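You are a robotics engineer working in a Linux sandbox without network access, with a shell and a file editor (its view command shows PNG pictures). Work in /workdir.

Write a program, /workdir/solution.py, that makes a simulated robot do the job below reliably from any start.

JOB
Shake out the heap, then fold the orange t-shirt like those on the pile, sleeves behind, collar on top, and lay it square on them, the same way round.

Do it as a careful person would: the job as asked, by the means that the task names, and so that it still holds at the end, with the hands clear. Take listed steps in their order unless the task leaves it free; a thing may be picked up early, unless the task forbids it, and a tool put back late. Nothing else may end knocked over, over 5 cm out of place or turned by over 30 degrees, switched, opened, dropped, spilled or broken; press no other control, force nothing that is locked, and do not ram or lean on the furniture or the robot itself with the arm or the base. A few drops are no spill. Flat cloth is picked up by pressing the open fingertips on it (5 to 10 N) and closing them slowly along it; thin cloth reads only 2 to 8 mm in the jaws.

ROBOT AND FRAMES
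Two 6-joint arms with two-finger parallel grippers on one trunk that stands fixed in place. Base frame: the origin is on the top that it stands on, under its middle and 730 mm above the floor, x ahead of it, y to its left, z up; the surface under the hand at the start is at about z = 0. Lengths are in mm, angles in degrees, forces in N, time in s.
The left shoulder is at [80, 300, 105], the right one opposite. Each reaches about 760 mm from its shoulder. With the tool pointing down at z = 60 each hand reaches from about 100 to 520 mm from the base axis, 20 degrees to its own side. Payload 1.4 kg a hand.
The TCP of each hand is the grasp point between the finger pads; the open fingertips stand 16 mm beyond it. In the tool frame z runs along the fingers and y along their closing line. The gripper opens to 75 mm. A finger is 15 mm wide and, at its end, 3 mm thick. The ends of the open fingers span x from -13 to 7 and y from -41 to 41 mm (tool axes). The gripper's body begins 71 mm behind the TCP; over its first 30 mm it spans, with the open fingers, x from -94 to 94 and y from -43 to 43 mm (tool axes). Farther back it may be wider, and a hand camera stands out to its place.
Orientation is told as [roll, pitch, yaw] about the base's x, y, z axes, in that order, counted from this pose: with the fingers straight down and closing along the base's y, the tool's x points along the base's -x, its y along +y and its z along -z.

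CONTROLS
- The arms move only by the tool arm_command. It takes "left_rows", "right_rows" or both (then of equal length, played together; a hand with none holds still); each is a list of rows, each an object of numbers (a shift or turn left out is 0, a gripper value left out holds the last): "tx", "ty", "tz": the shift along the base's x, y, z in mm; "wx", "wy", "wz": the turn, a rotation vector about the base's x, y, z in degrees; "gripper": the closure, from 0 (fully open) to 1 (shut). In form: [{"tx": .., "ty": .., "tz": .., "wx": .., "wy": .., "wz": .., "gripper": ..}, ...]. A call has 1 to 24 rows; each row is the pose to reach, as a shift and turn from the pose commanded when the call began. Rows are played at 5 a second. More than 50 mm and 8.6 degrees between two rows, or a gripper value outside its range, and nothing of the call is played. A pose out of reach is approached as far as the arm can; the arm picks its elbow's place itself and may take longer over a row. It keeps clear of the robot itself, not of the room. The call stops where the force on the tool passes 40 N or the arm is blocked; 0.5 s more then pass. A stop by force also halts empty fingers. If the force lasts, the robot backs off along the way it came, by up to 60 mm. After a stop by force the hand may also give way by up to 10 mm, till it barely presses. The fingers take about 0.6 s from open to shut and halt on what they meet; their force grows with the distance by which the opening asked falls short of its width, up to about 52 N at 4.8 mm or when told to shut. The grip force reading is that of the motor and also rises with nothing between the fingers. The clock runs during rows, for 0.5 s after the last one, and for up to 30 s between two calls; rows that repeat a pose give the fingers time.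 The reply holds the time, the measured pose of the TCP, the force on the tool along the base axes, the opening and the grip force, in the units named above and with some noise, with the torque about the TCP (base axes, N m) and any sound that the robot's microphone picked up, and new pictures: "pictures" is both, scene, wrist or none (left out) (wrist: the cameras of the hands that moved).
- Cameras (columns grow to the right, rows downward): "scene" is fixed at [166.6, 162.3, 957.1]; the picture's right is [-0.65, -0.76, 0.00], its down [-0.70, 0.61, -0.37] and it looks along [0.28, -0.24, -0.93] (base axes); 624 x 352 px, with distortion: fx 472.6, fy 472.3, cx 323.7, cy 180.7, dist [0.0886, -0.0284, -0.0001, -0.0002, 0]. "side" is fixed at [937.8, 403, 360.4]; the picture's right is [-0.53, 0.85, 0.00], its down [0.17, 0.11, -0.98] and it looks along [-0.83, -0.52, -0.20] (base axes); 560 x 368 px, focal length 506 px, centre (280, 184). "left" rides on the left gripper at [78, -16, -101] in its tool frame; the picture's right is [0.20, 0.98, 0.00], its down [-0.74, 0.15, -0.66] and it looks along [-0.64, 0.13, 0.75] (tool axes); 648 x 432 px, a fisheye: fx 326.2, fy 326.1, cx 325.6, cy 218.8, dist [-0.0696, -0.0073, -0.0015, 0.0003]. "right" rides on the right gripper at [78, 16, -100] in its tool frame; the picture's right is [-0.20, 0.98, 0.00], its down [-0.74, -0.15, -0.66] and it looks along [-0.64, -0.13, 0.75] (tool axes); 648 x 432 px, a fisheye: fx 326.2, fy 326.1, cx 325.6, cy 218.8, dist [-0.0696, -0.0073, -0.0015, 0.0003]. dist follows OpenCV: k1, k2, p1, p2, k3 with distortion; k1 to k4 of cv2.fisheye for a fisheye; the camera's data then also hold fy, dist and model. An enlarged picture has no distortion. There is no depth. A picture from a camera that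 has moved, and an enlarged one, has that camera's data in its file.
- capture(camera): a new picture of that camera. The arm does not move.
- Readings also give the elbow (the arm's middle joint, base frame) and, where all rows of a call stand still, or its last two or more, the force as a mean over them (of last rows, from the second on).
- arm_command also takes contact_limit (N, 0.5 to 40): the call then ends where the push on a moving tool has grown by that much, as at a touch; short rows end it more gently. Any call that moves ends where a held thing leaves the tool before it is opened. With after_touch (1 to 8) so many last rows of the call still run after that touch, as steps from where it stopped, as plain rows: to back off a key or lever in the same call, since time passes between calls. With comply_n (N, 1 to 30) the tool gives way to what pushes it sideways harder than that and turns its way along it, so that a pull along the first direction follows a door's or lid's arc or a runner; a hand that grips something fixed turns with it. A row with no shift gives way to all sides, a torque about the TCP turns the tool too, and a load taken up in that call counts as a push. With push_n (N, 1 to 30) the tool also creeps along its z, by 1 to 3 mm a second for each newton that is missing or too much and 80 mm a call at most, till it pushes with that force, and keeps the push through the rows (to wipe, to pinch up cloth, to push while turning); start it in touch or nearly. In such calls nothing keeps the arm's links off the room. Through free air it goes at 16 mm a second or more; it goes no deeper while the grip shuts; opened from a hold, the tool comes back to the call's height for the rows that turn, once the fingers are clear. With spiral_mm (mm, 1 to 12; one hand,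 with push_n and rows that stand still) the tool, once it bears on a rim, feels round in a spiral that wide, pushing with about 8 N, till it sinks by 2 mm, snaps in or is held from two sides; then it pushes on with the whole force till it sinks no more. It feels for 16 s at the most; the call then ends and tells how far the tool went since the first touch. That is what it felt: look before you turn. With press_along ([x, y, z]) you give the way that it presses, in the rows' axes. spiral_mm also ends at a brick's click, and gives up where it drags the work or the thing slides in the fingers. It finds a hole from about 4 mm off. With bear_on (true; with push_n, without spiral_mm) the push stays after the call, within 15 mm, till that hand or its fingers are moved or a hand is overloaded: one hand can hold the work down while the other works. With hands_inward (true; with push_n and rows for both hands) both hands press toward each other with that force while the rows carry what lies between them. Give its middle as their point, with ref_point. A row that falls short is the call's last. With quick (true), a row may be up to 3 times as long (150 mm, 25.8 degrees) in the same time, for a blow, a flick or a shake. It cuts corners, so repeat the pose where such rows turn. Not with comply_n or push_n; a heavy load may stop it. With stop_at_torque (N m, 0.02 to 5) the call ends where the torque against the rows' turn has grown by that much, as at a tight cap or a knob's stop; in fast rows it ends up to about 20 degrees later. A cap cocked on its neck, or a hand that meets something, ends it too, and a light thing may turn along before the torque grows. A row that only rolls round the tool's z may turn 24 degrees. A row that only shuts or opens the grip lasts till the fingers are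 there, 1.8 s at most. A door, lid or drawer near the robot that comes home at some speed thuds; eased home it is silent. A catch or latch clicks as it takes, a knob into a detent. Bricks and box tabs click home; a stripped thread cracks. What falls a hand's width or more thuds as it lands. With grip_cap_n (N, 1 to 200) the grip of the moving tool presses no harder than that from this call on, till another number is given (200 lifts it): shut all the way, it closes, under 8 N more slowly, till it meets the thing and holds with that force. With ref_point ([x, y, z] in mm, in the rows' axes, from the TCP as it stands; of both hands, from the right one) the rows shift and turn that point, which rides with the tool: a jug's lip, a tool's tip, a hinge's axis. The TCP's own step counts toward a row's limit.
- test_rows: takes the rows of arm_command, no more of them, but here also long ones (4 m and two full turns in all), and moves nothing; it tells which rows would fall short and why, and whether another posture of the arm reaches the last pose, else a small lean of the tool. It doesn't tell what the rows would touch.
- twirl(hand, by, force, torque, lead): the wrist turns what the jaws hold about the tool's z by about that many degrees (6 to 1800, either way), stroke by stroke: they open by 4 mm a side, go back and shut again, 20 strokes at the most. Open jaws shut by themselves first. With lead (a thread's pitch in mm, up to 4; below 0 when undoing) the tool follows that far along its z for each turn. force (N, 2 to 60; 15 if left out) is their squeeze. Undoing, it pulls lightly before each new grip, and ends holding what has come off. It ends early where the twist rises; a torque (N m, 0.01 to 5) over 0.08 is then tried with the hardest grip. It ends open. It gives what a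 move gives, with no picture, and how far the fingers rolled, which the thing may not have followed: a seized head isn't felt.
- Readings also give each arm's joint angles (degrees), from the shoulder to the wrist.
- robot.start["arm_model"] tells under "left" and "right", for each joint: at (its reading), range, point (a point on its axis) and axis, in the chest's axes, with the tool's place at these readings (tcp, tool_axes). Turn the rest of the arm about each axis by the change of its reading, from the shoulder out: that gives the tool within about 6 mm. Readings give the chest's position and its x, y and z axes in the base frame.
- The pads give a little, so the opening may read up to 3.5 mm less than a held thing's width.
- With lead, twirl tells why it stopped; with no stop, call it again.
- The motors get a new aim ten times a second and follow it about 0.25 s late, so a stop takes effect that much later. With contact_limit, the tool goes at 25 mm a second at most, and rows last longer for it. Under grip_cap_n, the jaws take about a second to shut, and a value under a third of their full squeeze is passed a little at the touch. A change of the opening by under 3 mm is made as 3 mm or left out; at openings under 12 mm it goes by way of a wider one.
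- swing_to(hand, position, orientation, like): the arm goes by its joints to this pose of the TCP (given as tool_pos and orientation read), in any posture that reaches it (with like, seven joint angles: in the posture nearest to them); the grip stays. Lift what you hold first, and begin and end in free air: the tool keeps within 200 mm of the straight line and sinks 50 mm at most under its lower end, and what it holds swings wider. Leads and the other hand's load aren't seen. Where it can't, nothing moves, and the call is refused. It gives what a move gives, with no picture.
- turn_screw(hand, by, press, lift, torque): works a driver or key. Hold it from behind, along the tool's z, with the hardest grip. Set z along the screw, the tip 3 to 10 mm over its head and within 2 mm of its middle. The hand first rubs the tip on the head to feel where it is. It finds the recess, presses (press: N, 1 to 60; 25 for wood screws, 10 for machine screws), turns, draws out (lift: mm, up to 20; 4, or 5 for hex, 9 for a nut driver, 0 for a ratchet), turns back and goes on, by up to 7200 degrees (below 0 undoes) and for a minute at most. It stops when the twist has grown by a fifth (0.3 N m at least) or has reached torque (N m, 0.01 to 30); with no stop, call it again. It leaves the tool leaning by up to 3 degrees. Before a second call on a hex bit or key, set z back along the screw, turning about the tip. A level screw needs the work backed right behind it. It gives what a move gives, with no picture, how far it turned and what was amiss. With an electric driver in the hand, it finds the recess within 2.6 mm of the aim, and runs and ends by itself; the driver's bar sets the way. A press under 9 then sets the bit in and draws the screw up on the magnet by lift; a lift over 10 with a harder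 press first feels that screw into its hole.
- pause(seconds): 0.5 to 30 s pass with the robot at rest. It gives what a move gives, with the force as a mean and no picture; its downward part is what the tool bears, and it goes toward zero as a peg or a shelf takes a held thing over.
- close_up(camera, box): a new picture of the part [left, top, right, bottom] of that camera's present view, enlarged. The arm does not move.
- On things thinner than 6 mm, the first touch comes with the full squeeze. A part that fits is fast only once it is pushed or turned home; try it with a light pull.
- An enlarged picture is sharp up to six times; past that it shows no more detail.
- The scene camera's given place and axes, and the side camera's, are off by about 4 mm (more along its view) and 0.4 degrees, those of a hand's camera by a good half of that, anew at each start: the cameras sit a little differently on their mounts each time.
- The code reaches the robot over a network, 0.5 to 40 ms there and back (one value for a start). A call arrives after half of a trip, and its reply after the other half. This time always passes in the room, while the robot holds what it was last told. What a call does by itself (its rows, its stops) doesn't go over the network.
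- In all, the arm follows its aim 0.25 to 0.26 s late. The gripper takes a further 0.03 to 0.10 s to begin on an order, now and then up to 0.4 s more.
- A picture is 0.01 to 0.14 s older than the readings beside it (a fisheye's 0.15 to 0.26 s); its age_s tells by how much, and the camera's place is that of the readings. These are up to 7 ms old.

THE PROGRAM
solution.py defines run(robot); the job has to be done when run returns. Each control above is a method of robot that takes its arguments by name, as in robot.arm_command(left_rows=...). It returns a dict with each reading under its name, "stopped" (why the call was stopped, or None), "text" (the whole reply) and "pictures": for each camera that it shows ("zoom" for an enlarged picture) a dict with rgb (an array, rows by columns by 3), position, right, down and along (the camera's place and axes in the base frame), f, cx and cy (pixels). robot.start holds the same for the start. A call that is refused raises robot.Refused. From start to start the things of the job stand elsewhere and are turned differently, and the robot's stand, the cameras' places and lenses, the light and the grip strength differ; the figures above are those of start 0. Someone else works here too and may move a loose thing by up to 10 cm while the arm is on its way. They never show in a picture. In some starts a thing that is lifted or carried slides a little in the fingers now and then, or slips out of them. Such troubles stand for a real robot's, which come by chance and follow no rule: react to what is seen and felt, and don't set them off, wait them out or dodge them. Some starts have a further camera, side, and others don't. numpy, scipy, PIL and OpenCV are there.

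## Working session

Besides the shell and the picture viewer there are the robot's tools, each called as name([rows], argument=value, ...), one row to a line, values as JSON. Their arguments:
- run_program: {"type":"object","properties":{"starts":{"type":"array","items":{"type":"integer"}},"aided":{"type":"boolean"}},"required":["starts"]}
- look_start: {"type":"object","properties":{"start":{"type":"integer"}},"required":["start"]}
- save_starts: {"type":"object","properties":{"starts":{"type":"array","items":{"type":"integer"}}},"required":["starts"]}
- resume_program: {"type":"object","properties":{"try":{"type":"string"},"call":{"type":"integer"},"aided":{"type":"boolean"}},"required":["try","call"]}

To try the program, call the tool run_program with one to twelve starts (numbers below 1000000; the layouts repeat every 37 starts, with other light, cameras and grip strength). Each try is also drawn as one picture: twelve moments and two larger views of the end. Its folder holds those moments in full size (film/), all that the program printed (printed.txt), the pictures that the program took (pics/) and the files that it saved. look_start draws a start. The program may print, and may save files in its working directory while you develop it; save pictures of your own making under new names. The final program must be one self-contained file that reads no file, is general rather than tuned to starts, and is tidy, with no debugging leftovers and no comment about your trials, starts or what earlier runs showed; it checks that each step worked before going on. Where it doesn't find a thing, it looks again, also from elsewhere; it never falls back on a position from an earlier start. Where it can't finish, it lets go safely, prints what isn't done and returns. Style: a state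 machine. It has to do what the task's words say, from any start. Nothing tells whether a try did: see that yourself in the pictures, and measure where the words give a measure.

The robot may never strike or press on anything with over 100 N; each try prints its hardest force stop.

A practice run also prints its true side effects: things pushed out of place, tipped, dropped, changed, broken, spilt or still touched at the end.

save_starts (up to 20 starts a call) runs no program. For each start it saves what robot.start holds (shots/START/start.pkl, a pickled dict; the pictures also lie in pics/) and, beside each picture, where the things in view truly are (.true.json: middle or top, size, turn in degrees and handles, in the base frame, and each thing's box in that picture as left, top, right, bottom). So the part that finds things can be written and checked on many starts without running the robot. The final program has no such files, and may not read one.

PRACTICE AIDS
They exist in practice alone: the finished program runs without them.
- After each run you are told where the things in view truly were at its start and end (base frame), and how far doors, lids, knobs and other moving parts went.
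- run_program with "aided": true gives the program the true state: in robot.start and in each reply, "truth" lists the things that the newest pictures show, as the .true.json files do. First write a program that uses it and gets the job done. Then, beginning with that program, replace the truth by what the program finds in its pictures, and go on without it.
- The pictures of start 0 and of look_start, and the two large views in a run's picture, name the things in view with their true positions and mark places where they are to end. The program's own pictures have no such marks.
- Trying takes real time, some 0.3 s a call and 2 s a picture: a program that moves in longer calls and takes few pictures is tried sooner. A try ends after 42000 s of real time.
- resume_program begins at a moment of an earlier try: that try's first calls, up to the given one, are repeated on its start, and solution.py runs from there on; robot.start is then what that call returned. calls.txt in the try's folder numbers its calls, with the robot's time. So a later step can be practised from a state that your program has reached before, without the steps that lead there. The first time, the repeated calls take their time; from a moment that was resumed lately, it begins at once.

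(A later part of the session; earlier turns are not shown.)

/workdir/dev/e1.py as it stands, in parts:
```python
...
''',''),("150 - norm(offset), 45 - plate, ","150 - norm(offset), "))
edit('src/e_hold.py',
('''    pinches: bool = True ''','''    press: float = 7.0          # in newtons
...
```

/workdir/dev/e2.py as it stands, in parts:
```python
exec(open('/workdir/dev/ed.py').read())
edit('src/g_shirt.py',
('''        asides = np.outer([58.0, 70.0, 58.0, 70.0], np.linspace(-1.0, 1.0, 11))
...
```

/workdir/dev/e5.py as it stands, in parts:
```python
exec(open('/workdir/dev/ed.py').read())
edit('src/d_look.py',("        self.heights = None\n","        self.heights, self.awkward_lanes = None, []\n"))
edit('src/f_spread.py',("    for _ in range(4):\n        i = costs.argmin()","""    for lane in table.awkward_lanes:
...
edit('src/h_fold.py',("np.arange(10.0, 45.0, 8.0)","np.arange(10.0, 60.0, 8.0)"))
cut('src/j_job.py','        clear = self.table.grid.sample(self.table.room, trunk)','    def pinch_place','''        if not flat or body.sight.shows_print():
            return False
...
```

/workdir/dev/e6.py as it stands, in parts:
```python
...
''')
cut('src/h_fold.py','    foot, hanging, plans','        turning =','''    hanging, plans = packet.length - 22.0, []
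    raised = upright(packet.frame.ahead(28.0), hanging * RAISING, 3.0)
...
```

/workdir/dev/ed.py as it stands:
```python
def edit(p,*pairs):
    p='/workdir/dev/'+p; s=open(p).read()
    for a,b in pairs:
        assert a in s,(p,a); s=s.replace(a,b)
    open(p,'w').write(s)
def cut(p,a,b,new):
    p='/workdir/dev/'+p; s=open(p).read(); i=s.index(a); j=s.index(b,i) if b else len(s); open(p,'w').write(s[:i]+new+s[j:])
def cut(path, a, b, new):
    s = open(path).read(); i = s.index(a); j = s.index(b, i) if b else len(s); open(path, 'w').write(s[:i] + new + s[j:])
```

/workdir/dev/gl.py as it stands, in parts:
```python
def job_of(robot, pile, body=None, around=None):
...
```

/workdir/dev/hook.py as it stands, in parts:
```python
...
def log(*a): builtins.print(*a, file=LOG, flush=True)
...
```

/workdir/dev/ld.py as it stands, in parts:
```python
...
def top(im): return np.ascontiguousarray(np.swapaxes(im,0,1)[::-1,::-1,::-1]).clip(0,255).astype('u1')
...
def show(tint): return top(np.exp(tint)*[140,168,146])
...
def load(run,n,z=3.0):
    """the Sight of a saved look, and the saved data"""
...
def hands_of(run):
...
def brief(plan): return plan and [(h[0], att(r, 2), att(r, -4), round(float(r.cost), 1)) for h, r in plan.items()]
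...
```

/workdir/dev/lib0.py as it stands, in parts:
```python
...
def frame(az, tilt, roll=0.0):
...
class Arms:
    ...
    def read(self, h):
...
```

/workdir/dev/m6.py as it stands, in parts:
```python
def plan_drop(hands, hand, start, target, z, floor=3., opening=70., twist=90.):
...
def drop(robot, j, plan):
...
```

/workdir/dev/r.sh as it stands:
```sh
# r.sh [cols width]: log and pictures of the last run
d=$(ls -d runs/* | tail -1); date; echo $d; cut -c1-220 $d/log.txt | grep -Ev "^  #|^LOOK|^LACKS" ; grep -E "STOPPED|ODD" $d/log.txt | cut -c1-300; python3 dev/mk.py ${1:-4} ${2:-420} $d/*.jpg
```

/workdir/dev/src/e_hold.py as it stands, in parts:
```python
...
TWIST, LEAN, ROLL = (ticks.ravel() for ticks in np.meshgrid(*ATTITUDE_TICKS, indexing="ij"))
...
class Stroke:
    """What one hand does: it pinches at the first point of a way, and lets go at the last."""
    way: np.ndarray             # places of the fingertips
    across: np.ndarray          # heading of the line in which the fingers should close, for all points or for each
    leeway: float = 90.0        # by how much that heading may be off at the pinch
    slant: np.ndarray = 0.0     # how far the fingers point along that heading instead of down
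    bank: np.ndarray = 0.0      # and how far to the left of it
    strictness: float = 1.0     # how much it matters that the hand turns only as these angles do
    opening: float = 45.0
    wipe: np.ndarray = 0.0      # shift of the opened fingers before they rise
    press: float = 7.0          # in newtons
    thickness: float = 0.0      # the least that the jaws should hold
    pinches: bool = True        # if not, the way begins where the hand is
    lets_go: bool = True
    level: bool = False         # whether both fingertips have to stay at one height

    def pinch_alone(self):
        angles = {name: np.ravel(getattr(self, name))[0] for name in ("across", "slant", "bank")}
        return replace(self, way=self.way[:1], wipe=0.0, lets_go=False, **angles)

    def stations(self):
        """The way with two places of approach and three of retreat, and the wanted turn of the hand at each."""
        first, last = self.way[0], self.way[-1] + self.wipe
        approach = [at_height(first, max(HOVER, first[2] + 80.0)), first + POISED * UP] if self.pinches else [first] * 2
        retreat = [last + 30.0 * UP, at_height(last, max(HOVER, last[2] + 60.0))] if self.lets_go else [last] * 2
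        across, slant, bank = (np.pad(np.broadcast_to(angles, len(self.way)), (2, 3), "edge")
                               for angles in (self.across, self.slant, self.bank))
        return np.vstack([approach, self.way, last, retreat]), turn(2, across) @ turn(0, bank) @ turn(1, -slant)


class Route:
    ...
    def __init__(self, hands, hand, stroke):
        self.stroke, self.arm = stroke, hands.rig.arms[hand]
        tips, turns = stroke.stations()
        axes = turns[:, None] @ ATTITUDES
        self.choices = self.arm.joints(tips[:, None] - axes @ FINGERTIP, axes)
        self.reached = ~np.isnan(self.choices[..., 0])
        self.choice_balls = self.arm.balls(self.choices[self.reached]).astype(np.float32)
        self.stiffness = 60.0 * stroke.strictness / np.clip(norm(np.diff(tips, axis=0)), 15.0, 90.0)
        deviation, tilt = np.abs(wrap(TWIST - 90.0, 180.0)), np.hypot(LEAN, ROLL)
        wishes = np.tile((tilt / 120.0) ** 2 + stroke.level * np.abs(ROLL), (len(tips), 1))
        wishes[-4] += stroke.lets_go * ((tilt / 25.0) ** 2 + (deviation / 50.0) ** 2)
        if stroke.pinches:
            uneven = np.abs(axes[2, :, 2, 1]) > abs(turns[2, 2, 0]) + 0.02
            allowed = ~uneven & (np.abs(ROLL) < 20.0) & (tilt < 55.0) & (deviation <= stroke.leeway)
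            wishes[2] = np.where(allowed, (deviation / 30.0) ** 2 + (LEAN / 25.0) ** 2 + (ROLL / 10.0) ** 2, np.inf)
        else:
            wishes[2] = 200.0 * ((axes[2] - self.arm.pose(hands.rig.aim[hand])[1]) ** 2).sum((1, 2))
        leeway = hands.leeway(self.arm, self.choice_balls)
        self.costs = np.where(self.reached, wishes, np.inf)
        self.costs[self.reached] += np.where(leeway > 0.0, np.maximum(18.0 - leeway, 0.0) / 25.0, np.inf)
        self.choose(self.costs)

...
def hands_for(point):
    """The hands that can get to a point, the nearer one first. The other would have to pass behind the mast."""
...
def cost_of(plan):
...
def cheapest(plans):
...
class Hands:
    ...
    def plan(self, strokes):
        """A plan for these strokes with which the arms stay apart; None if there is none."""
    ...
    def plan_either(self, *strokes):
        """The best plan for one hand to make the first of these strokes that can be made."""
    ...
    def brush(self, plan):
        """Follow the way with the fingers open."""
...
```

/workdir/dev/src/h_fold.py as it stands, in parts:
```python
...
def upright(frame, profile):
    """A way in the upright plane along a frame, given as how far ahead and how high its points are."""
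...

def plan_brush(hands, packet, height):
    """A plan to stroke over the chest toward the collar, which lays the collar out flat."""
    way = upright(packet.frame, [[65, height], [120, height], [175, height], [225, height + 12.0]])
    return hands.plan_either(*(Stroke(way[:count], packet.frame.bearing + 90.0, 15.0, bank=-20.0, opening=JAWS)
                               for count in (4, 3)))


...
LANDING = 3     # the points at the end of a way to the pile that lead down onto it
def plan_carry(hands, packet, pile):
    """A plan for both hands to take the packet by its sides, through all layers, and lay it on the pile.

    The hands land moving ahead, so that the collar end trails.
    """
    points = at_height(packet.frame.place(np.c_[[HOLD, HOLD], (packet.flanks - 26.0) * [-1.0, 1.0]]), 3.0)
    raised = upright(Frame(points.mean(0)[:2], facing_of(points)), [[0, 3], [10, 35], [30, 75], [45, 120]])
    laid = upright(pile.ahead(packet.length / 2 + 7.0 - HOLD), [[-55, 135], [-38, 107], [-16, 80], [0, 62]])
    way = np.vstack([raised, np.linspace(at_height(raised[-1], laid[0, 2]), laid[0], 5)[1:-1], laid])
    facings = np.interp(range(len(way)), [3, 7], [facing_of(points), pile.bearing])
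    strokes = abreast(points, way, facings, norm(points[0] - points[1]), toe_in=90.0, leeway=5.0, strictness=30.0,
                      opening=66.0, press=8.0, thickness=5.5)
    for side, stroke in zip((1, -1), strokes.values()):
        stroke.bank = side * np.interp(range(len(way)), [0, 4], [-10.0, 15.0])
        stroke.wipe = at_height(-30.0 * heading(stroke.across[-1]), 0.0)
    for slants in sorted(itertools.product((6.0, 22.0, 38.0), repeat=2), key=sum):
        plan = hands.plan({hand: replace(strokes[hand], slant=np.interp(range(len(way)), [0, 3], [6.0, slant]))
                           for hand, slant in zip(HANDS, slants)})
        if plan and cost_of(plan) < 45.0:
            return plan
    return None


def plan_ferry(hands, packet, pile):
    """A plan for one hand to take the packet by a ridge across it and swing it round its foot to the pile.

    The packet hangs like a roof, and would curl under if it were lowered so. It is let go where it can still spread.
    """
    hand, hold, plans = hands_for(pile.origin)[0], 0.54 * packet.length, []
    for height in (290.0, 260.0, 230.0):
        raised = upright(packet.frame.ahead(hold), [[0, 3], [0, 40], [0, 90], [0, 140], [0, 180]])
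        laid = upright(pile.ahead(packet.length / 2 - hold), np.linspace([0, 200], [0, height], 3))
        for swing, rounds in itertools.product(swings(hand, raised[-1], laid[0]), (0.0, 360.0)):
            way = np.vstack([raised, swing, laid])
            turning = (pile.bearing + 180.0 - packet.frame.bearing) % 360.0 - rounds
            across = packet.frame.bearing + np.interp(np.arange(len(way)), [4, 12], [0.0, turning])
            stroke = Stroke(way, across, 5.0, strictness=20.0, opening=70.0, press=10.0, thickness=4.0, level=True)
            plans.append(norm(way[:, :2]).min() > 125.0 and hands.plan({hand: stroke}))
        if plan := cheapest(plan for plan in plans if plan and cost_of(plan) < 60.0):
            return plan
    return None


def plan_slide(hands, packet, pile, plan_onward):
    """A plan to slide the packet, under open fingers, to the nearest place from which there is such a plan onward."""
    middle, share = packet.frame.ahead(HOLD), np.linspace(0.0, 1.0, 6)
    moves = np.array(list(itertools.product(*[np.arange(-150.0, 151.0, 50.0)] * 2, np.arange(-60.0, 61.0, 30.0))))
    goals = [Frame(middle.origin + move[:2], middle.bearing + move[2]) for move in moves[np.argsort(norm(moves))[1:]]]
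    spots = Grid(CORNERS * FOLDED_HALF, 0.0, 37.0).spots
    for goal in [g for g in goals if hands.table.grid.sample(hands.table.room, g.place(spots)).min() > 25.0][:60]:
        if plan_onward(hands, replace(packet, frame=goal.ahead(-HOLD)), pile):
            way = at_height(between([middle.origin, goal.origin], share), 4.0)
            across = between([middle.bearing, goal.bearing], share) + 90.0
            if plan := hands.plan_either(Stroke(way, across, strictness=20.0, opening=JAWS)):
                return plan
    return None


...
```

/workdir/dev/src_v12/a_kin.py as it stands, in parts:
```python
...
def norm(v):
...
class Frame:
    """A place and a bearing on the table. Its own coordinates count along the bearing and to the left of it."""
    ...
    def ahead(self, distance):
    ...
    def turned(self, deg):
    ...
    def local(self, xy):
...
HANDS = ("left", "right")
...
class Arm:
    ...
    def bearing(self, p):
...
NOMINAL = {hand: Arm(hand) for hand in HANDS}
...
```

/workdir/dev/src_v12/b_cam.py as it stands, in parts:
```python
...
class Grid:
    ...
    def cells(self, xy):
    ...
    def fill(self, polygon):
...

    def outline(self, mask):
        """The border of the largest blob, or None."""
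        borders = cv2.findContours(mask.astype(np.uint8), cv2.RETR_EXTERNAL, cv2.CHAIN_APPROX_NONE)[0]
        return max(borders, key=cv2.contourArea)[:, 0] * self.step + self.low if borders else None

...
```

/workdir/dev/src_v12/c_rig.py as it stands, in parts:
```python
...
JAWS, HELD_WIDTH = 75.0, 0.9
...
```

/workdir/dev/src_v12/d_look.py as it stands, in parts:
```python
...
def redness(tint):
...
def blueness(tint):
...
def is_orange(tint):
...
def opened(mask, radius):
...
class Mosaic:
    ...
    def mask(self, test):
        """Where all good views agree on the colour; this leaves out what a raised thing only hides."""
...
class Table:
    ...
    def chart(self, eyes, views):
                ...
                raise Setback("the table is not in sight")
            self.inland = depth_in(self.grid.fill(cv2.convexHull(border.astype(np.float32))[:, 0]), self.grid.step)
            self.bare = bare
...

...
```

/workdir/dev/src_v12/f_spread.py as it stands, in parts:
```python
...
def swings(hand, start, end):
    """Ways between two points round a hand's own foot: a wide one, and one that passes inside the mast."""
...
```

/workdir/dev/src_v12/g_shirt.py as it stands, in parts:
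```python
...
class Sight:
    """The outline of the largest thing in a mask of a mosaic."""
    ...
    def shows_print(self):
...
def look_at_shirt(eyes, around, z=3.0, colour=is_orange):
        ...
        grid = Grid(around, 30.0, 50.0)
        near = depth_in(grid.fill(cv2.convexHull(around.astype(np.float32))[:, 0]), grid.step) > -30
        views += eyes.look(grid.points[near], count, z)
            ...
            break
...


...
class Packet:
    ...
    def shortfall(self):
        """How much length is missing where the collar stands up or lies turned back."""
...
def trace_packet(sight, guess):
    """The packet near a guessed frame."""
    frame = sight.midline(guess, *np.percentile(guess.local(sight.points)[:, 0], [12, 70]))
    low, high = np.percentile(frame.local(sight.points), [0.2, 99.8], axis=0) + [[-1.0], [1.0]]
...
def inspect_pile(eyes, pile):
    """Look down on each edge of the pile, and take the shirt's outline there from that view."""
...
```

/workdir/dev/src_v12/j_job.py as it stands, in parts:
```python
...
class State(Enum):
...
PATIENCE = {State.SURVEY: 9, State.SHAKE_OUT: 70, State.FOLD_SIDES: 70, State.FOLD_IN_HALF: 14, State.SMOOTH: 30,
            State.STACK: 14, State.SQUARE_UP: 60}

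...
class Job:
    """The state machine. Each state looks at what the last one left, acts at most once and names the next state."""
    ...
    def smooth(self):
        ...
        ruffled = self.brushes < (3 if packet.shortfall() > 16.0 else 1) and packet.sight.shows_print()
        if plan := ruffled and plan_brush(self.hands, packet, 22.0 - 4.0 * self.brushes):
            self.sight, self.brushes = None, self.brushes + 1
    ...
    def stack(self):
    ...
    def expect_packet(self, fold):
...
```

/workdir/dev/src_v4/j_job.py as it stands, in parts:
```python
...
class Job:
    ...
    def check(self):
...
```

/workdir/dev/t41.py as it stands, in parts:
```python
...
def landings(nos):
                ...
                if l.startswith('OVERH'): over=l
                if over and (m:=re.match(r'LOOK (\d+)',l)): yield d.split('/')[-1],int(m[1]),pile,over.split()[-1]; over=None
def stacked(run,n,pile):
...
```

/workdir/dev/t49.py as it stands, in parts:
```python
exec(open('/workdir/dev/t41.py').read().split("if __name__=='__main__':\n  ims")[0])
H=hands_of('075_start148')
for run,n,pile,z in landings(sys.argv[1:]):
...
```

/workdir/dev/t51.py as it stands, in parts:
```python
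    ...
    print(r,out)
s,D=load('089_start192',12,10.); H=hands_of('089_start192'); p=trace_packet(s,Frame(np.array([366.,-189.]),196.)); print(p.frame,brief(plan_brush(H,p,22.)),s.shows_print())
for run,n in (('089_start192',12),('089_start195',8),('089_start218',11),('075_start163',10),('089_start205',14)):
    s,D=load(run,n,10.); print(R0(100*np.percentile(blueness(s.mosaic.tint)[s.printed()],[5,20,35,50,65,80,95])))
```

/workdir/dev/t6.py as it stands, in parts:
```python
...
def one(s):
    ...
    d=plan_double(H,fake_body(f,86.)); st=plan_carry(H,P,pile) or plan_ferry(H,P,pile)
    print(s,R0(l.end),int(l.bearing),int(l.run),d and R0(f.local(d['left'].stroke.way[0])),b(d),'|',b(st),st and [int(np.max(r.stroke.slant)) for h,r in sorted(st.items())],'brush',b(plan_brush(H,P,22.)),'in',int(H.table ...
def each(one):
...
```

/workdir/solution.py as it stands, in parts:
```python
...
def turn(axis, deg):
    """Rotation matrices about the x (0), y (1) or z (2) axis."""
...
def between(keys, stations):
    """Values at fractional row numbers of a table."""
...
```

```bash
cd /workdir/dev; python3 - <<'E'
from ed import *
edit('src/e_hold.py',("    level: bool = False         # whether both fingertips have to stay at one height\n","    level: bool = False         # whether the line between the fingertips has to stay level, and end on its heading\n"),
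("        wishes[-4] += stroke.lets_go * ((tilt / 25.0) ** 2 + (deviation / 50.0) ** 2)\n","        wishes[-4] += stroke.lets_go * ((tilt / 25.0) ** 2 + (deviation / 50.0) ** 2)\n        wishes[-4] += stroke.level * (deviation ** 2 + ROLL ** 2)\n"))
cut('src/h_fold.py','    hand, hold, plans = hands_for','def plan_slide','''    hand, hold, plans = hands_for(pile.origin)[0], 0.54 * packet.length, []
    raised = upright(packet.frame.ahead(hold), [[0, 3], [0, 40], [0, 90], [0, 135]])
    for height in (290.0, 260.0, 230.0):
        laid = upright(pile.ahead(packet.length / 2 - hold), np.linspace([0, height - 9.0], [0, height], LANDING + 1))
        for swing, rounds in itertools.product(swings(hand, raised[-1], laid[0]), (0.0, 360.0)):
            way = np.vstack([raised, raised[[-1] * 3], swing, laid])
            outward = NOMINAL[hand].bearing(way)
            twist = (pile.bearing + 180.0 - outward[-1] - packet.frame.bearing + outward[0]) % 360.0 - rounds
            across = packet.frame.bearing + outward - outward[0] + np.interp(range(len(way)), [3, 7], [0.0, twist])
            stroke = Stroke(way, across, 5.0, strictness=10.0, opening=70.0, press=10.0, thickness=6.0, level=True)
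            plans.append(norm(way[:, :2]).min() > 125.0 and hands.plan({hand: stroke}))
        if plan := cheapest(plan for plan in plans if plan and cost_of(plan) < 45.0):
            return plan
    return None


''')
E
OMP_NUM_THREADS=1 python3 t54.py
```

```text
189 290 [('l', (0, -10, 0), (0, -40, 0), 9.5)] (0,-10,0) (0,-10,0) (0,-10,0) (0,-10,0) (0,-10,0) (0,-10,0) (0,-10,0) (0,-20,0) (0,-20,0) (0,-20,0) (0,-30,0) (0,-30,0) (0,-30,0) (0,-40,0) (0,-40,0) (0,-40,0) (0,-40,0) (0,-40,0) 0s
191 290 [('r', (0, 0, 0), (0, -40, 0), 10.7)] (0,0,0) (0,0,0) (0,0,0) (0,0,0) (0,0,0) (0,0,0) (0,0,0) (0,-10,0) (0,-10,0) (0,-20,0) (0,-20,0) (0,-30,0) (0,-30,0) (0,-40,0) (0,-40,0) (0,-40,0) (0,-40,0) (0,-40,0) 1s
202 290 [('r', (0, -20, 0), (0, -40, 0), 7.8)] (0,-20,0) (0,-20,0) (0,-20,0) (0,-20,0) (0,-20,0) (0,-20,0) (0,-20,0) (0,-20,0) (0,-20,0) (0,-20,0) (0,-20,0) (0,-30,0) (0,-30,0) (0,-30,0) (0,-40,0) (0,-40,0) (0,-40,0) (0,-40,0) 1s
210 290 [('l', (0, -20, 0), (0, -40, 0), 28.0)] (0,-20,0) (0,-20,0) (0,-20,0) (0,-20,0) (0,-20,0) (0,-20,0) (0,-20,0) (0,-30,0) (0,-30,0) (0,-30,0) (0,-30,0) (0,-40,0) (0,-40,0) (0,-40,0) (0,-40,0) (0,-40,0) (0,-40,0) (0,-40,0) 0s
215 290 [('l', (0, -10, 0), (0, -40, 0), 7.5)] (0,-10,0) (0,-10,0) (0,-10,0) (0,-10,0) (0,-10,0) (0,-10,0) (0,-10,0) (0,-20,0) (0,-30,0) (0,-30,0) (0,-30,0) (0,-30,0) (0,-30,0) (0,-30,0) (0,-40,0) (0,-40,0) (0,-40,0) (0,-40,0) 0s
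217 slide [('l', (0, 0, 0), (0, 0, 0), 0.0)] ([0, 50, 0], np.float64(-30.0)) 16s
```

```bash
cd /workdir/dev; grep -E "^LOOK.*(smooth|stack)" ../runs/089_start192/log.txt ../runs/075_start163/log.txt | cut -c1-100; python3 - <<'E'
exec(open('ld.py').read())
import re
ims=[]
for run in ('089_start192','075_start163'):
    L=open(f'/workdir/runs/{run}/log.txt').read(); n=int(re.search(r'LOOK (\d+)',L[L.index('PACKET'):])[1])
    s,D=load(run,n,10.); m=s.mosaic; c=np.round(s.grid.cells(s.points.mean(0))).astype(int); cut=lambda a:a[c[1]-75:c[1]+75,c[0]-75:c[0]+75]
    y=lambda t: is_orange(t)|(blueness(t)<-0.5)
    d=m.tint[opened((blueness(m.tint)<-.5)&(redness(m.tint)<.4),2)]; print(len(d),np.median(redness(d)),np.median(blueness(d)),np.median(d[:,1]))
    ims.append(np.hstack([show(cut(m.tint))]+[top(cut(k)[...,None]*np.full(3,255)) for k in (m.mask(is_orange),s.mask,m.mask(y),Sight(m,m.mask(y)).mask)]))
cv2.imwrite('m.png',cv2.resize(np.vstack(ims),None,fx=2,fy=2))
E
```

```text
../runs/075_start163/log.txt:LOOK 11 11 #262 smooth  call 262 area 35160 {'own_corners': [[226, -249
../runs/075_start163/log.txt:LOOK 12 12 #271 stack  call 271 area 37956 {'own_corners': [[225, -247,
308 0.25320436600817775 -0.5373344111390845 0.08778460259864902
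0 nan nan nan
numpy/_core/fromnumeric.py:3860: RuntimeWarning: Mean of empty slice.
  return _methods._mean(a, axis=axis, dtype=dtype,
numpy/_core/_methods.py:144: RuntimeWarning: invalid value encountered in scalar divide
  ret = ret.dtype.type(ret / rcount)
```

View /workdir/dev/m.png

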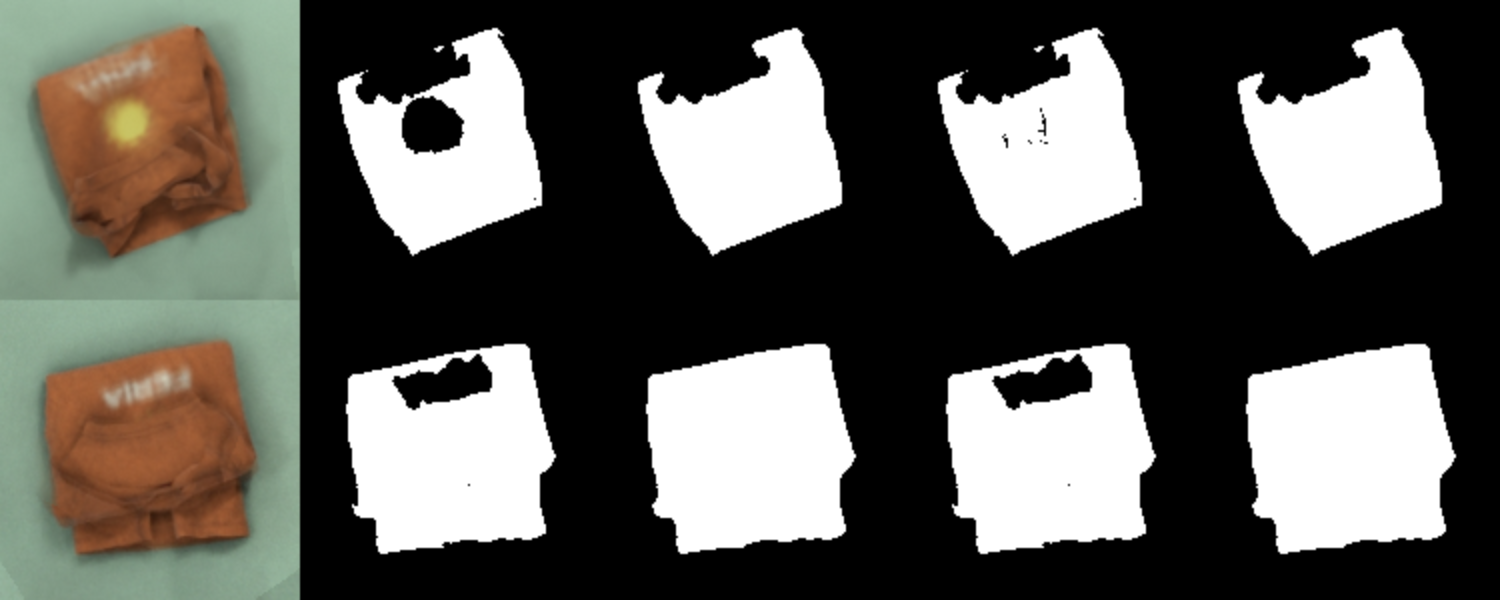

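```bash
cd /workdir/dev; python3 - <<'E'
from ed import *
edit('src/b_cam.py',("    def outline(self, mask):","""    def hull(self, points):
        return self.fill(cv2.convexHull(np.float32(points))[:, 0])

    def outline(self, mask):"""))
edit('src/d_look.py',("self.grid.fill(cv2.convexHull(border.astype(np.float32))[:, 0])","self.grid.hull(border)"))
edit('src/g_shirt.py',("grid.fill(cv2.convexHull(around.astype(np.float32))[:, 0])","grid.hull(around)"),
("""    \"\"\"The packet near a guessed frame.\"\"\"
""","""    \"\"\"The packet near a guessed frame. Lettering that lies on the fold is taken into its outline.\"\"\"
    sight = Sight(sight.mosaic, sight.mask | sight.grid.hull(sight.outline) & (redness(sight.mosaic.tint) > 0.3))
"""))
edit('src/h_fold.py',("""def plan_brush(hands, packet, height):
    \"\"\"A plan to stroke over the chest toward the collar, which lays the collar out flat.\"\"\"
    way = upright(packet.frame, [[65, height], [120, height], [175, height], [225, height + 12.0]])
    return hands.plan_either(*(Stroke(way[:count], packet.frame.bearing + 90.0, 15.0, bank=-20.0, opening=JAWS)
""","""def plan_brush(hands, fold, height):
    \"\"\"A plan to stroke from the fold over the chest toward the collar, which lays the collar out flat.\"\"\"
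    way = upright(fold, [[65, height], [120, height], [175, height], [225, height + 12.0]])
    return hands.plan_either(*(Stroke(way[:count], fold.bearing + 90.0, 15.0, bank=-20.0, opening=JAWS)
"""))
edit('src/j_job.py',("plan_brush(self.hands, packet, 22.0","plan_brush(self.hands, packet.frame, 22.0"))
edit('t6.py',("plan_brush(H,P,22.)","plan_brush(H,P.frame,22.)"))
exec(open('ld.py').read())
s,D=load('089_start192',13,10.); p=trace_packet(s,Frame(np.array([366.,-189]),195.)); print(p.length,p.width,p.shortfall(),p.sight.area/p.length/p.width,p.sight.shows_print())
exec(open('m6.py').read()); H=hands_of('075_start148'); t=Frame(np.array([432.,170.]),198.4)
print(brief(plan_drop(H,'left',t,t,290,53.,twist=0.)))
E
cat > m2.py <<'E'
def main(robot):
    if robot.start['time_s'] < 1: return Job(robot).run()
    j = job_of(robot, (432, 170, 18.4)); j.expect_packet(Frame(np.array([432., -216.]), 204.5)); j.brushes = 1
    while j.stack() is State.SMOOTH: pass
    t = j.pile.turned(180.); k = inspect_pile(j.eyes, j.pile)
    drop(robot, j, plan_drop(j.hands, 'left', Frame(k.sight.points.mean(0), t.bearing + k.skew).ahead(12.), t.ahead(9.), 290., 53., twist=0.)); k = inspect_pile(j.eyes, j.pile)
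    j.hands.brush(plan_brush(j.hands, t.ahead(-114 - k.overhang[0]), 68.)); check(robot, j)
CAP = 1500
E
cd ..; python3 dev/build.py m0,trace,gl,x1,m1,m6,m2 075_start148
```

```text
185.16682372648572 238.96883177316576 48.318863547216054 0.6695729472900739 True
[('l', (0, 30, 0), (0, 60, 0), 19.4)]
```

resume_program(try="075_start148", call=230, aided=true)

```text
start 148: the program ran to its end; ended at 529 s after 81 calls; force stops 0; side effects: none; picture: runs/094_start148/film.png
truly, at the start (base frame, mm): orange t-shirt middle [396.0, -240.0, 32.0], its own corners (two of the hem, then the upper outer ends) [[386.0, -284.0, 2.0], [380.0, -221.0, 1.0], [374.0, -143.0, 1.0], [458.0, -262.0, 1.0]], the middle of its top edge [379.0, -210.0, 51.0], 20% lying open; folded blue t-shirt middle [431.0, 169.0, 39.0], turned 108.0 degrees; folded white t-shirt middle [429.0, 171.0, 18.0], turned 105.0 degrees; linen board middle [431.0, 175.0, 4.0], turned 107.0 degrees; small wash basket middle [172.0, -657.0, 33.0], turned 94.0 degrees
truly, at the end (base frame, mm): orange t-shirt middle [355.0, 136.0, 60.0], its own corners (two of the hem, then the upper outer ends) [[336.0, 105.0, 60.0], [334.0, 144.0, 53.0], [293.0, 158.0, 51.0], [348.0, 124.0, 76.0]], the middle of its top edge [314.0, 114.0, 10.0], 23% lying open; folded blue t-shirt middle [431.0, 169.0, 39.0], turned 108.0 degrees; folded white t-shirt middle [429.0, 171.0, 18.0], turned 105.0 degrees; linen board middle [431.0, 175.0, 4.0], turned 107.0 degrees
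solution.py:1884: RuntimeWarning: invalid value encountered in cast
  def R0(x): return np.round(np.asarray(x, float)).astype(int).tolist()
```

```bash
cd /workdir; sh dev/r.sh 4 380
```

```text
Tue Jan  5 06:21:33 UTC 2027
runs/094_start148
PACKET [432, -217] 204.9 [237, 202] short -14 fill 0.95
PILE [432, 171] 18.5 ('truth at', [-1, -1], -0.5)
BRUSH [('r', (0, 0, 0), (0, 0, 0), 0.0)]
STATE stack -> SMOOTH call 19 t 428 real 64 cpu 2.1
PACKET [438, -238] 192.1 [239, 208] short -14 fill 0.91
PILE [433, 170] 19.0 ('truth at', [-2, -1], -1.0)
PINCH [('l', (0, -40, 0), (0, -30, -15), 23.1), ('r', (0, -20, 0), (0, -20, 0), 1.7)] [6, 6]
STATE stack -> SQUARE_UP call 41 t 470 real 287 cpu 1.1
OVERHANG far,left,near,right [-1, 23, 6, 4] b [1, 5, 5, 1] skew -1 fill 0.90 collar -8 5.8 sh -6 cr 0.11 flaw 1.09 True 92.0
NOTE pulls [(5, 26), (-6, -15), (7, -17)] [106, 106, 109, 112, 116, 113] [97, 97, 97, 96, 97, 97]
PINCH [('l', (0, 30, 0), (0, 60, 0), 19.4)] [0]
OVERHANG far,left,near,right [-36, 8, 19, 20] b [2, 4, 7, 2] skew -1 fill 0.85 collar 5 5.8 sh 8 cr 0.13 flaw 1.46 True 105.0
NOTE pulls [(34, -1), (12, -19), (-3, -67)] [86, 85, 88, 96, 102, 102] [108, 113, 114, 111, 107, 101]
BRUSH [('l', (0, -20, 0), (0, -10, 0), 1.4)]
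OVERHANG far,left,near,right [-87, 6, 50, 17] b [15, 7, 9, 1] skew -2 fill 0.75 collar -5 1.9 sh 74 cr 0.14 flaw 3.48 False 102.0
NOTE pulls [(96, 11), (19, 23), (2, -123)] [32, 100, 92, 91, 90, 98] [91, 105, 110, 110, 110, 67]
NOTE sides [-9223372036854775808, -9223372036854775808, 24, 100, 93] [-9223372036854775808, -9223372036854775808, 82, 105, 110]
```

View /workdir/dev/m.png

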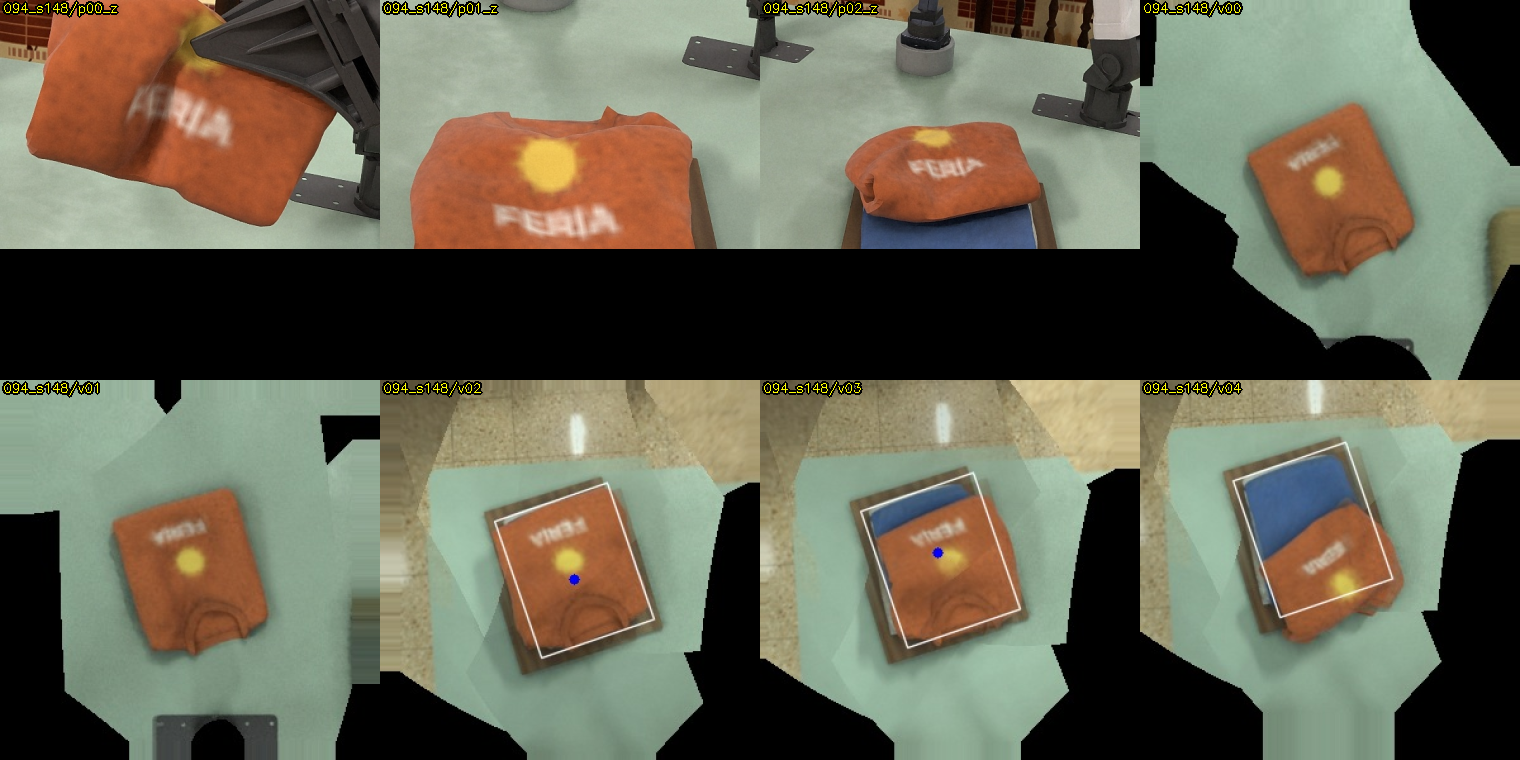

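```bash
cd /workdir/dev; python3 - <<'E'
from ed import *
edit('src/g_shirt.py',("""    sight = Sight(sight.mosaic, sight.mask | sight.grid.hull(sight.outline) & (redness(sight.mosaic.tint) > 0.3))
""","""    ahead = guess.local(sight.outline)[:, 0]
    fold_end = sight.grid.hull(sight.outline[ahead < ahead.mean()]) & (redness(sight.mosaic.tint) > 0.3)
    sight = Sight(sight.mosaic, sight.mask | fold_end)
"""))
edit('src/h_fold.py',("""    for slants in sorted(itertools.product((6.0, 22.0, 38.0), repeat=2), key=sum):
        plan = hands.plan({hand: replace(strokes[hand], slant=np.interp(range(len(way)), [0, 3], [6.0, slant]))
                           for hand, slant in zip(HANDS, slants)})
""","""    # Slanting hands leave each other more room, but are less sure to catch the lowest layer.
    limits = np.interp(range(len(way)), [0, 3], [6.0 if hands.misses else 22.0, 38.0])
    for slants in sorted(itertools.product((6.0, 22.0, 38.0), repeat=2), key=sum):
        plan = hands.plan({h: replace(strokes[h], slant=np.minimum(slant, limits)) for h, slant in zip(HANDS, slants)})
"""),
("hand, hold, plans = hands_for(pile.origin)[0], 0.54 * packet.length, []","hand, plans = hands_for(pile.origin)[0], []"),
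("packet.frame.ahead(hold)","packet.frame.ahead(packet.length / 2)"),
("(290.0, 260.0, 230.0)","(280.0, 250.0, 220.0)"),
("pile.ahead(packet.length / 2 - hold)","pile.ahead(10.0)"))
exec(open('ld.py').read())
import re
L=open('/workdir/runs/089_start192/log.txt').read(); n=int(re.search(r'LOOK (\d+)',L[L.index('PACKET'):])[1])
s,D=load('089_start192',n,10.); p=trace_packet(s,Frame(np.array([366.,-189]),195.)); print(n,p.length,p.width,p.shortfall(),p.sight.area/p.length/p.width,p.sight.shows_print())
E
OMP_NUM_THREADS=1 python3 t54.py | cut -c1-60; OMP_NUM_THREADS=1 python3 t6.py | sort -n | cut -d'|' -f1,2 | sed 's/\] l(.*|/] |/' | cut -c1-150; ls ../runs | sed 's/.*start//' | sort -n | uniq | awk '$1>185' | tr '\n' ' '
```

```text
12 193.55465274404787 180.9204153464914 7.913293365556484 0.9044494460740901 True
189 280 [('l', (0, -10, 0), (0, -40, 0), 7.7)] (0,-10,0) (0,
191 280 [('r', (0, 0, 0), (0, -40, 0), 8.9)] (0,0,0) (0,0,0)
202 280 [('r', (0, -20, 0), (0, -40, 0), 7.6)] (0,-20,0) (0,
210 280 [('l', (0, -20, 0), (0, -40, 0), 28.0)] (0,-20,0) (0
215 280 [('l', (0, -10, 0), (0, -40, 0), 7.3)] (0,-10,0) (0,
217 slide [('l', (0, 0, 0), (0, 0, 0), 0.0)] ([0, 50, 0], np
0 [240, -320] 24 450 [401, 64] | l(0,0)(0,0,-15)11 r(0,-20)(0,-20,0)2 [22, 6] brush r(0,-10)(0,0,0)1 in 31 cl 35
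1 [220, -290] 18 450 [399, 64] | l(0,-10)(0,-10,0)0 r(0,-20)(0,-20,0)2 [22, 6] brush r(0,0)(15,0,15)3 in 15 cl 29
2 [210, -250] 12 450 [399, 64] | l(0,-40)(0,-30,0)11 r(0,-20)(0,-20,0)2 [6, 6] brush r(0,0)(0,0,-15)2 in 15 cl 22
3 [260, -320] 30 449 [401, 64] | l(0,-20)(0,-20,-15)13 r(0,-20)(0,-20,15)6 [22, 6] brush r(0,-10)(0,-10,0)1 in 51 cl 55
4 [200, 250] -18 450 [385, 64] | l(0,-10)(0,-40,0)8 [0] brush l(0,0)(15,0,15)3 in 21 cl -5
5 [240, -280] 24 450 [401, 64] | l(0,-20)(0,-20,-15)20 r(0,-30)(0,-30,15)8 [6, 6] brush r(0,-10)(0,0,15)1 in 33 cl 26
6 [250, -280] 30 450 [401, 64] | r(0,0)(0,-40,0)9 [0] brush r(0,-10)(0,0,0)1 in 105 cl 30
7 [190, -260] 12 450 [357, 64] | l(0,-20)(0,-20,-15)13 r(0,-10)(0,-10,0)0 [6, 6] brush r(0,0)(-15,0,-15)3 in -27 cl 15
8 [210, -290] 18 450 [399, 64] | l(0,0)(0,0,0)0 r(0,-10)(0,-10,0)0 [22, 6] brush r(0,0)(-30,0,-15)4 in 9 cl 21
9 [170, -20] -18 448 [399, 64] | l(0,-10)(0,-10,0)1 r(0,-20)(0,-20,15)6 [6, 6] brush r(0,0)(0,0,0)0 in 27 cl 40
10 [280, -390] 36 444 [400, 64] | l(0,10)(0,0,-15)21 r(0,-20)(0,-20,0)2 [22, 6] brush r(0,0)(0,0,0)0 in 3 cl 26
11 [190, -260] 12 450 [371, 64] | l(0,-20)(0,-20,-15)13 r(0,0)(0,0,0)0 [6, 6] brush r(0,0)(-15,0,-15)3 in -3 cl 9
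12 [210, -230] 12 450 [399, 64] | l(0,-30)(0,-30,0)8 r(0,-20)(0,-20,0)2 [6, 6] brush r(0,0)(0,0,0)1 in 21 cl 44
13 [250, -280] 30 450 [401, 64] | l(0,-10)(0,-10,-15)19 r(0,-20)(0,-20,15)6 [6, 6] brush r(0,0)(0,0,15)1 in 61 cl 48
14 [220, -290] 18 450 [399, 64] | l(0,-10)(0,-10,0)0 r(0,-20)(0,-20,0)2 [22, 6] brush r(0,0)(15,0,15)2 in 27 cl 26
15 [190, -220] 12 450 [385, 64] | l(0,-30)(0,-30,0)8 r(0,-20)(0,-20,0)2 [6, 6] brush r(0,0)(0,0,0)1 in -3 cl 21
16 [190, -230] 12 450 [385, 64] | l(0,-30)(0,-20,0)9 r(0,0)(0,0,15)4 [6, 6] brush r(0,0)(0,0,-15)1 in -3 cl 21
17 [230, -230] 24 450 [401, 64] | r(0,-20)(0,-40,0)8 [0] brush r(0,0)(0,0,-15)1 in 127 cl 51
18 [180, -200] 12 450 [357, 64] | l(0,-20)(0,-20,0)2 r(0,0)(0,-10,0)2 [6, 6] brush r(0,0)(0,0,0)0 in -27 cl 15
19 [250, -260] 30 449 [401, 64] | l(0,0)(0,0,-15)12 r(0,-20)(0,-20,15)6 [6, 6] brush r(0,0)(0,0,15)2 in 45 cl 46
20 [200, -250] 12 450 [385, 64] | l(0,-40)(0,-30,0)11 r(0,-10)(0,-10,0)0 [6, 6] brush r(0,0)(-15,0,0)2 in 3 cl 21
21 [260, -310] 30 447 [401, 64] | l(0,0)(0,0,-15)7 r(0,-20)(0,-20,0)2 [22, 6] brush r(0,-10)(0,0,0)0 in 45 cl 41
22 [210, -320] 18 450 [385, 64] | l(0,-20)(0,-20,0)6 r(0,-20)(0,-20,0)2 [22, 6] brush r(0,0)(15,0,0)2 in -3 cl -30
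23 [200, -260] 12 450 [371, 64] | l(0,-40)(0,-30,0)11 r(0,-10)(0,-10,0)0 [6, 6] brush r(0,0)(-15,0,0)2 in -3 cl 9
24 [230, -270] 24 450 [401, 64] | l(0,-10)(0,-10,-15)12 r(0,-30)(0,-30,15)8 [6, 6] brush r(0,-10)(0,0,15)2 in 33 cl 47
25 [220, 240] -36 450 [400, 64] | l(0,-20)(0,-40,0)28 [0] brush l(0,0)(-15,0,-15)2 in 13 cl 40
26 [200, -260] 18 450 [385, 64] | l(0,-20)(0,-20,-15)13 r(0,-20)(0,-20,0)2 [6, 6] brush r(0,0)(-15,0,-15)2 in -3 cl 33
27 [220, -250] 24 450 [401, 64] | l(0,0)(0,0,-15)11 r(0,-10)(0,-10,15)4 [6, 6] brush r(0,0)(-15,0,-15)2 in 27 cl 44
28 [200, -250] 18 450 [399, 64] | l(0,0)(0,0,-15)12 r(0,0)(0,0,15)4 [6, 6] brush r(0,0)(-15,0,-15)2 in 15 cl 39
29 [220, -220] 24 450 [401, 64] | l(0,-20)(0,-20,0)6 r(0,-30)(0,-30,15)8 [6, 6] brush r(0,0)(0,0,-15)1 in 69 cl 51
30 [230, 230] -42 450 [400, 64] | l(0,-10)(0,-40,0)7 [0] brush r(0,0)(0,10,0)1 in 22 cl 43
31 [230, -240] 24 450 [401, 64] | l(0,0)(0,0,-15)11 r(0,-20)(0,-20,15)6 [6, 6] brush r(0,0)(-15,0,0)2 in 33 cl 26
32 [170, 20] 18 448 [399, 64] | None None brush l(0,0)(0,0,0)0 in 13 cl 3
33 [270, -330] 30 439 [401, 64] | l(0,-10)(0,-10,-15)12 r(0,-30)(0,-30,0)4 [22, 6] brush r(0,-10)(0,-10,0)1 in 63 cl 40
34 [230, -290] 30 450 [401, 64] | l(0,0)(0,-10,-15)20 r(0,-30)(0,-30,0)4 [6, 6] brush r(0,0)(0,0,15)1 in 15 cl 9
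35 [190, -250] 12 450 [371, 64] | l(0,-30)(0,-30,0)13 r(0,0)(0,0,0)0 [6, 6] brush r(0,0)(0,10,-15)3 in -15 cl 35
36 [260, -300] 30 446 [401, 64] | l(0,0)(0,0,-15)11 r(0,-30)(0,-30,0)4 [22, 6] brush r(0,0)(0,0,0)0 in 33 cl 45
186 189 191 192 195 202 203 205 210 215 217 218 
```

```bash
cd /workdir/dev; python3 - <<'E'
from ed import *
edit('src/h_fold.py',("""            across = between([middle.bearing, goal.bearing], share) + 90.0
""","""            # The cloth follows only a part of the hand's turn.
            across = middle.bearing + 90.0 + share * (goal.bearing - middle.bearing) * 1.4
"""))
edit('src/j_job.py',("State.STACK: 14","State.STACK: 30"))
E
cd ..; python3 dev/build.py trace,x1; python3 -c "import ast;ast.parse(open('solution.py').read())"
```

```text
(no output)
```

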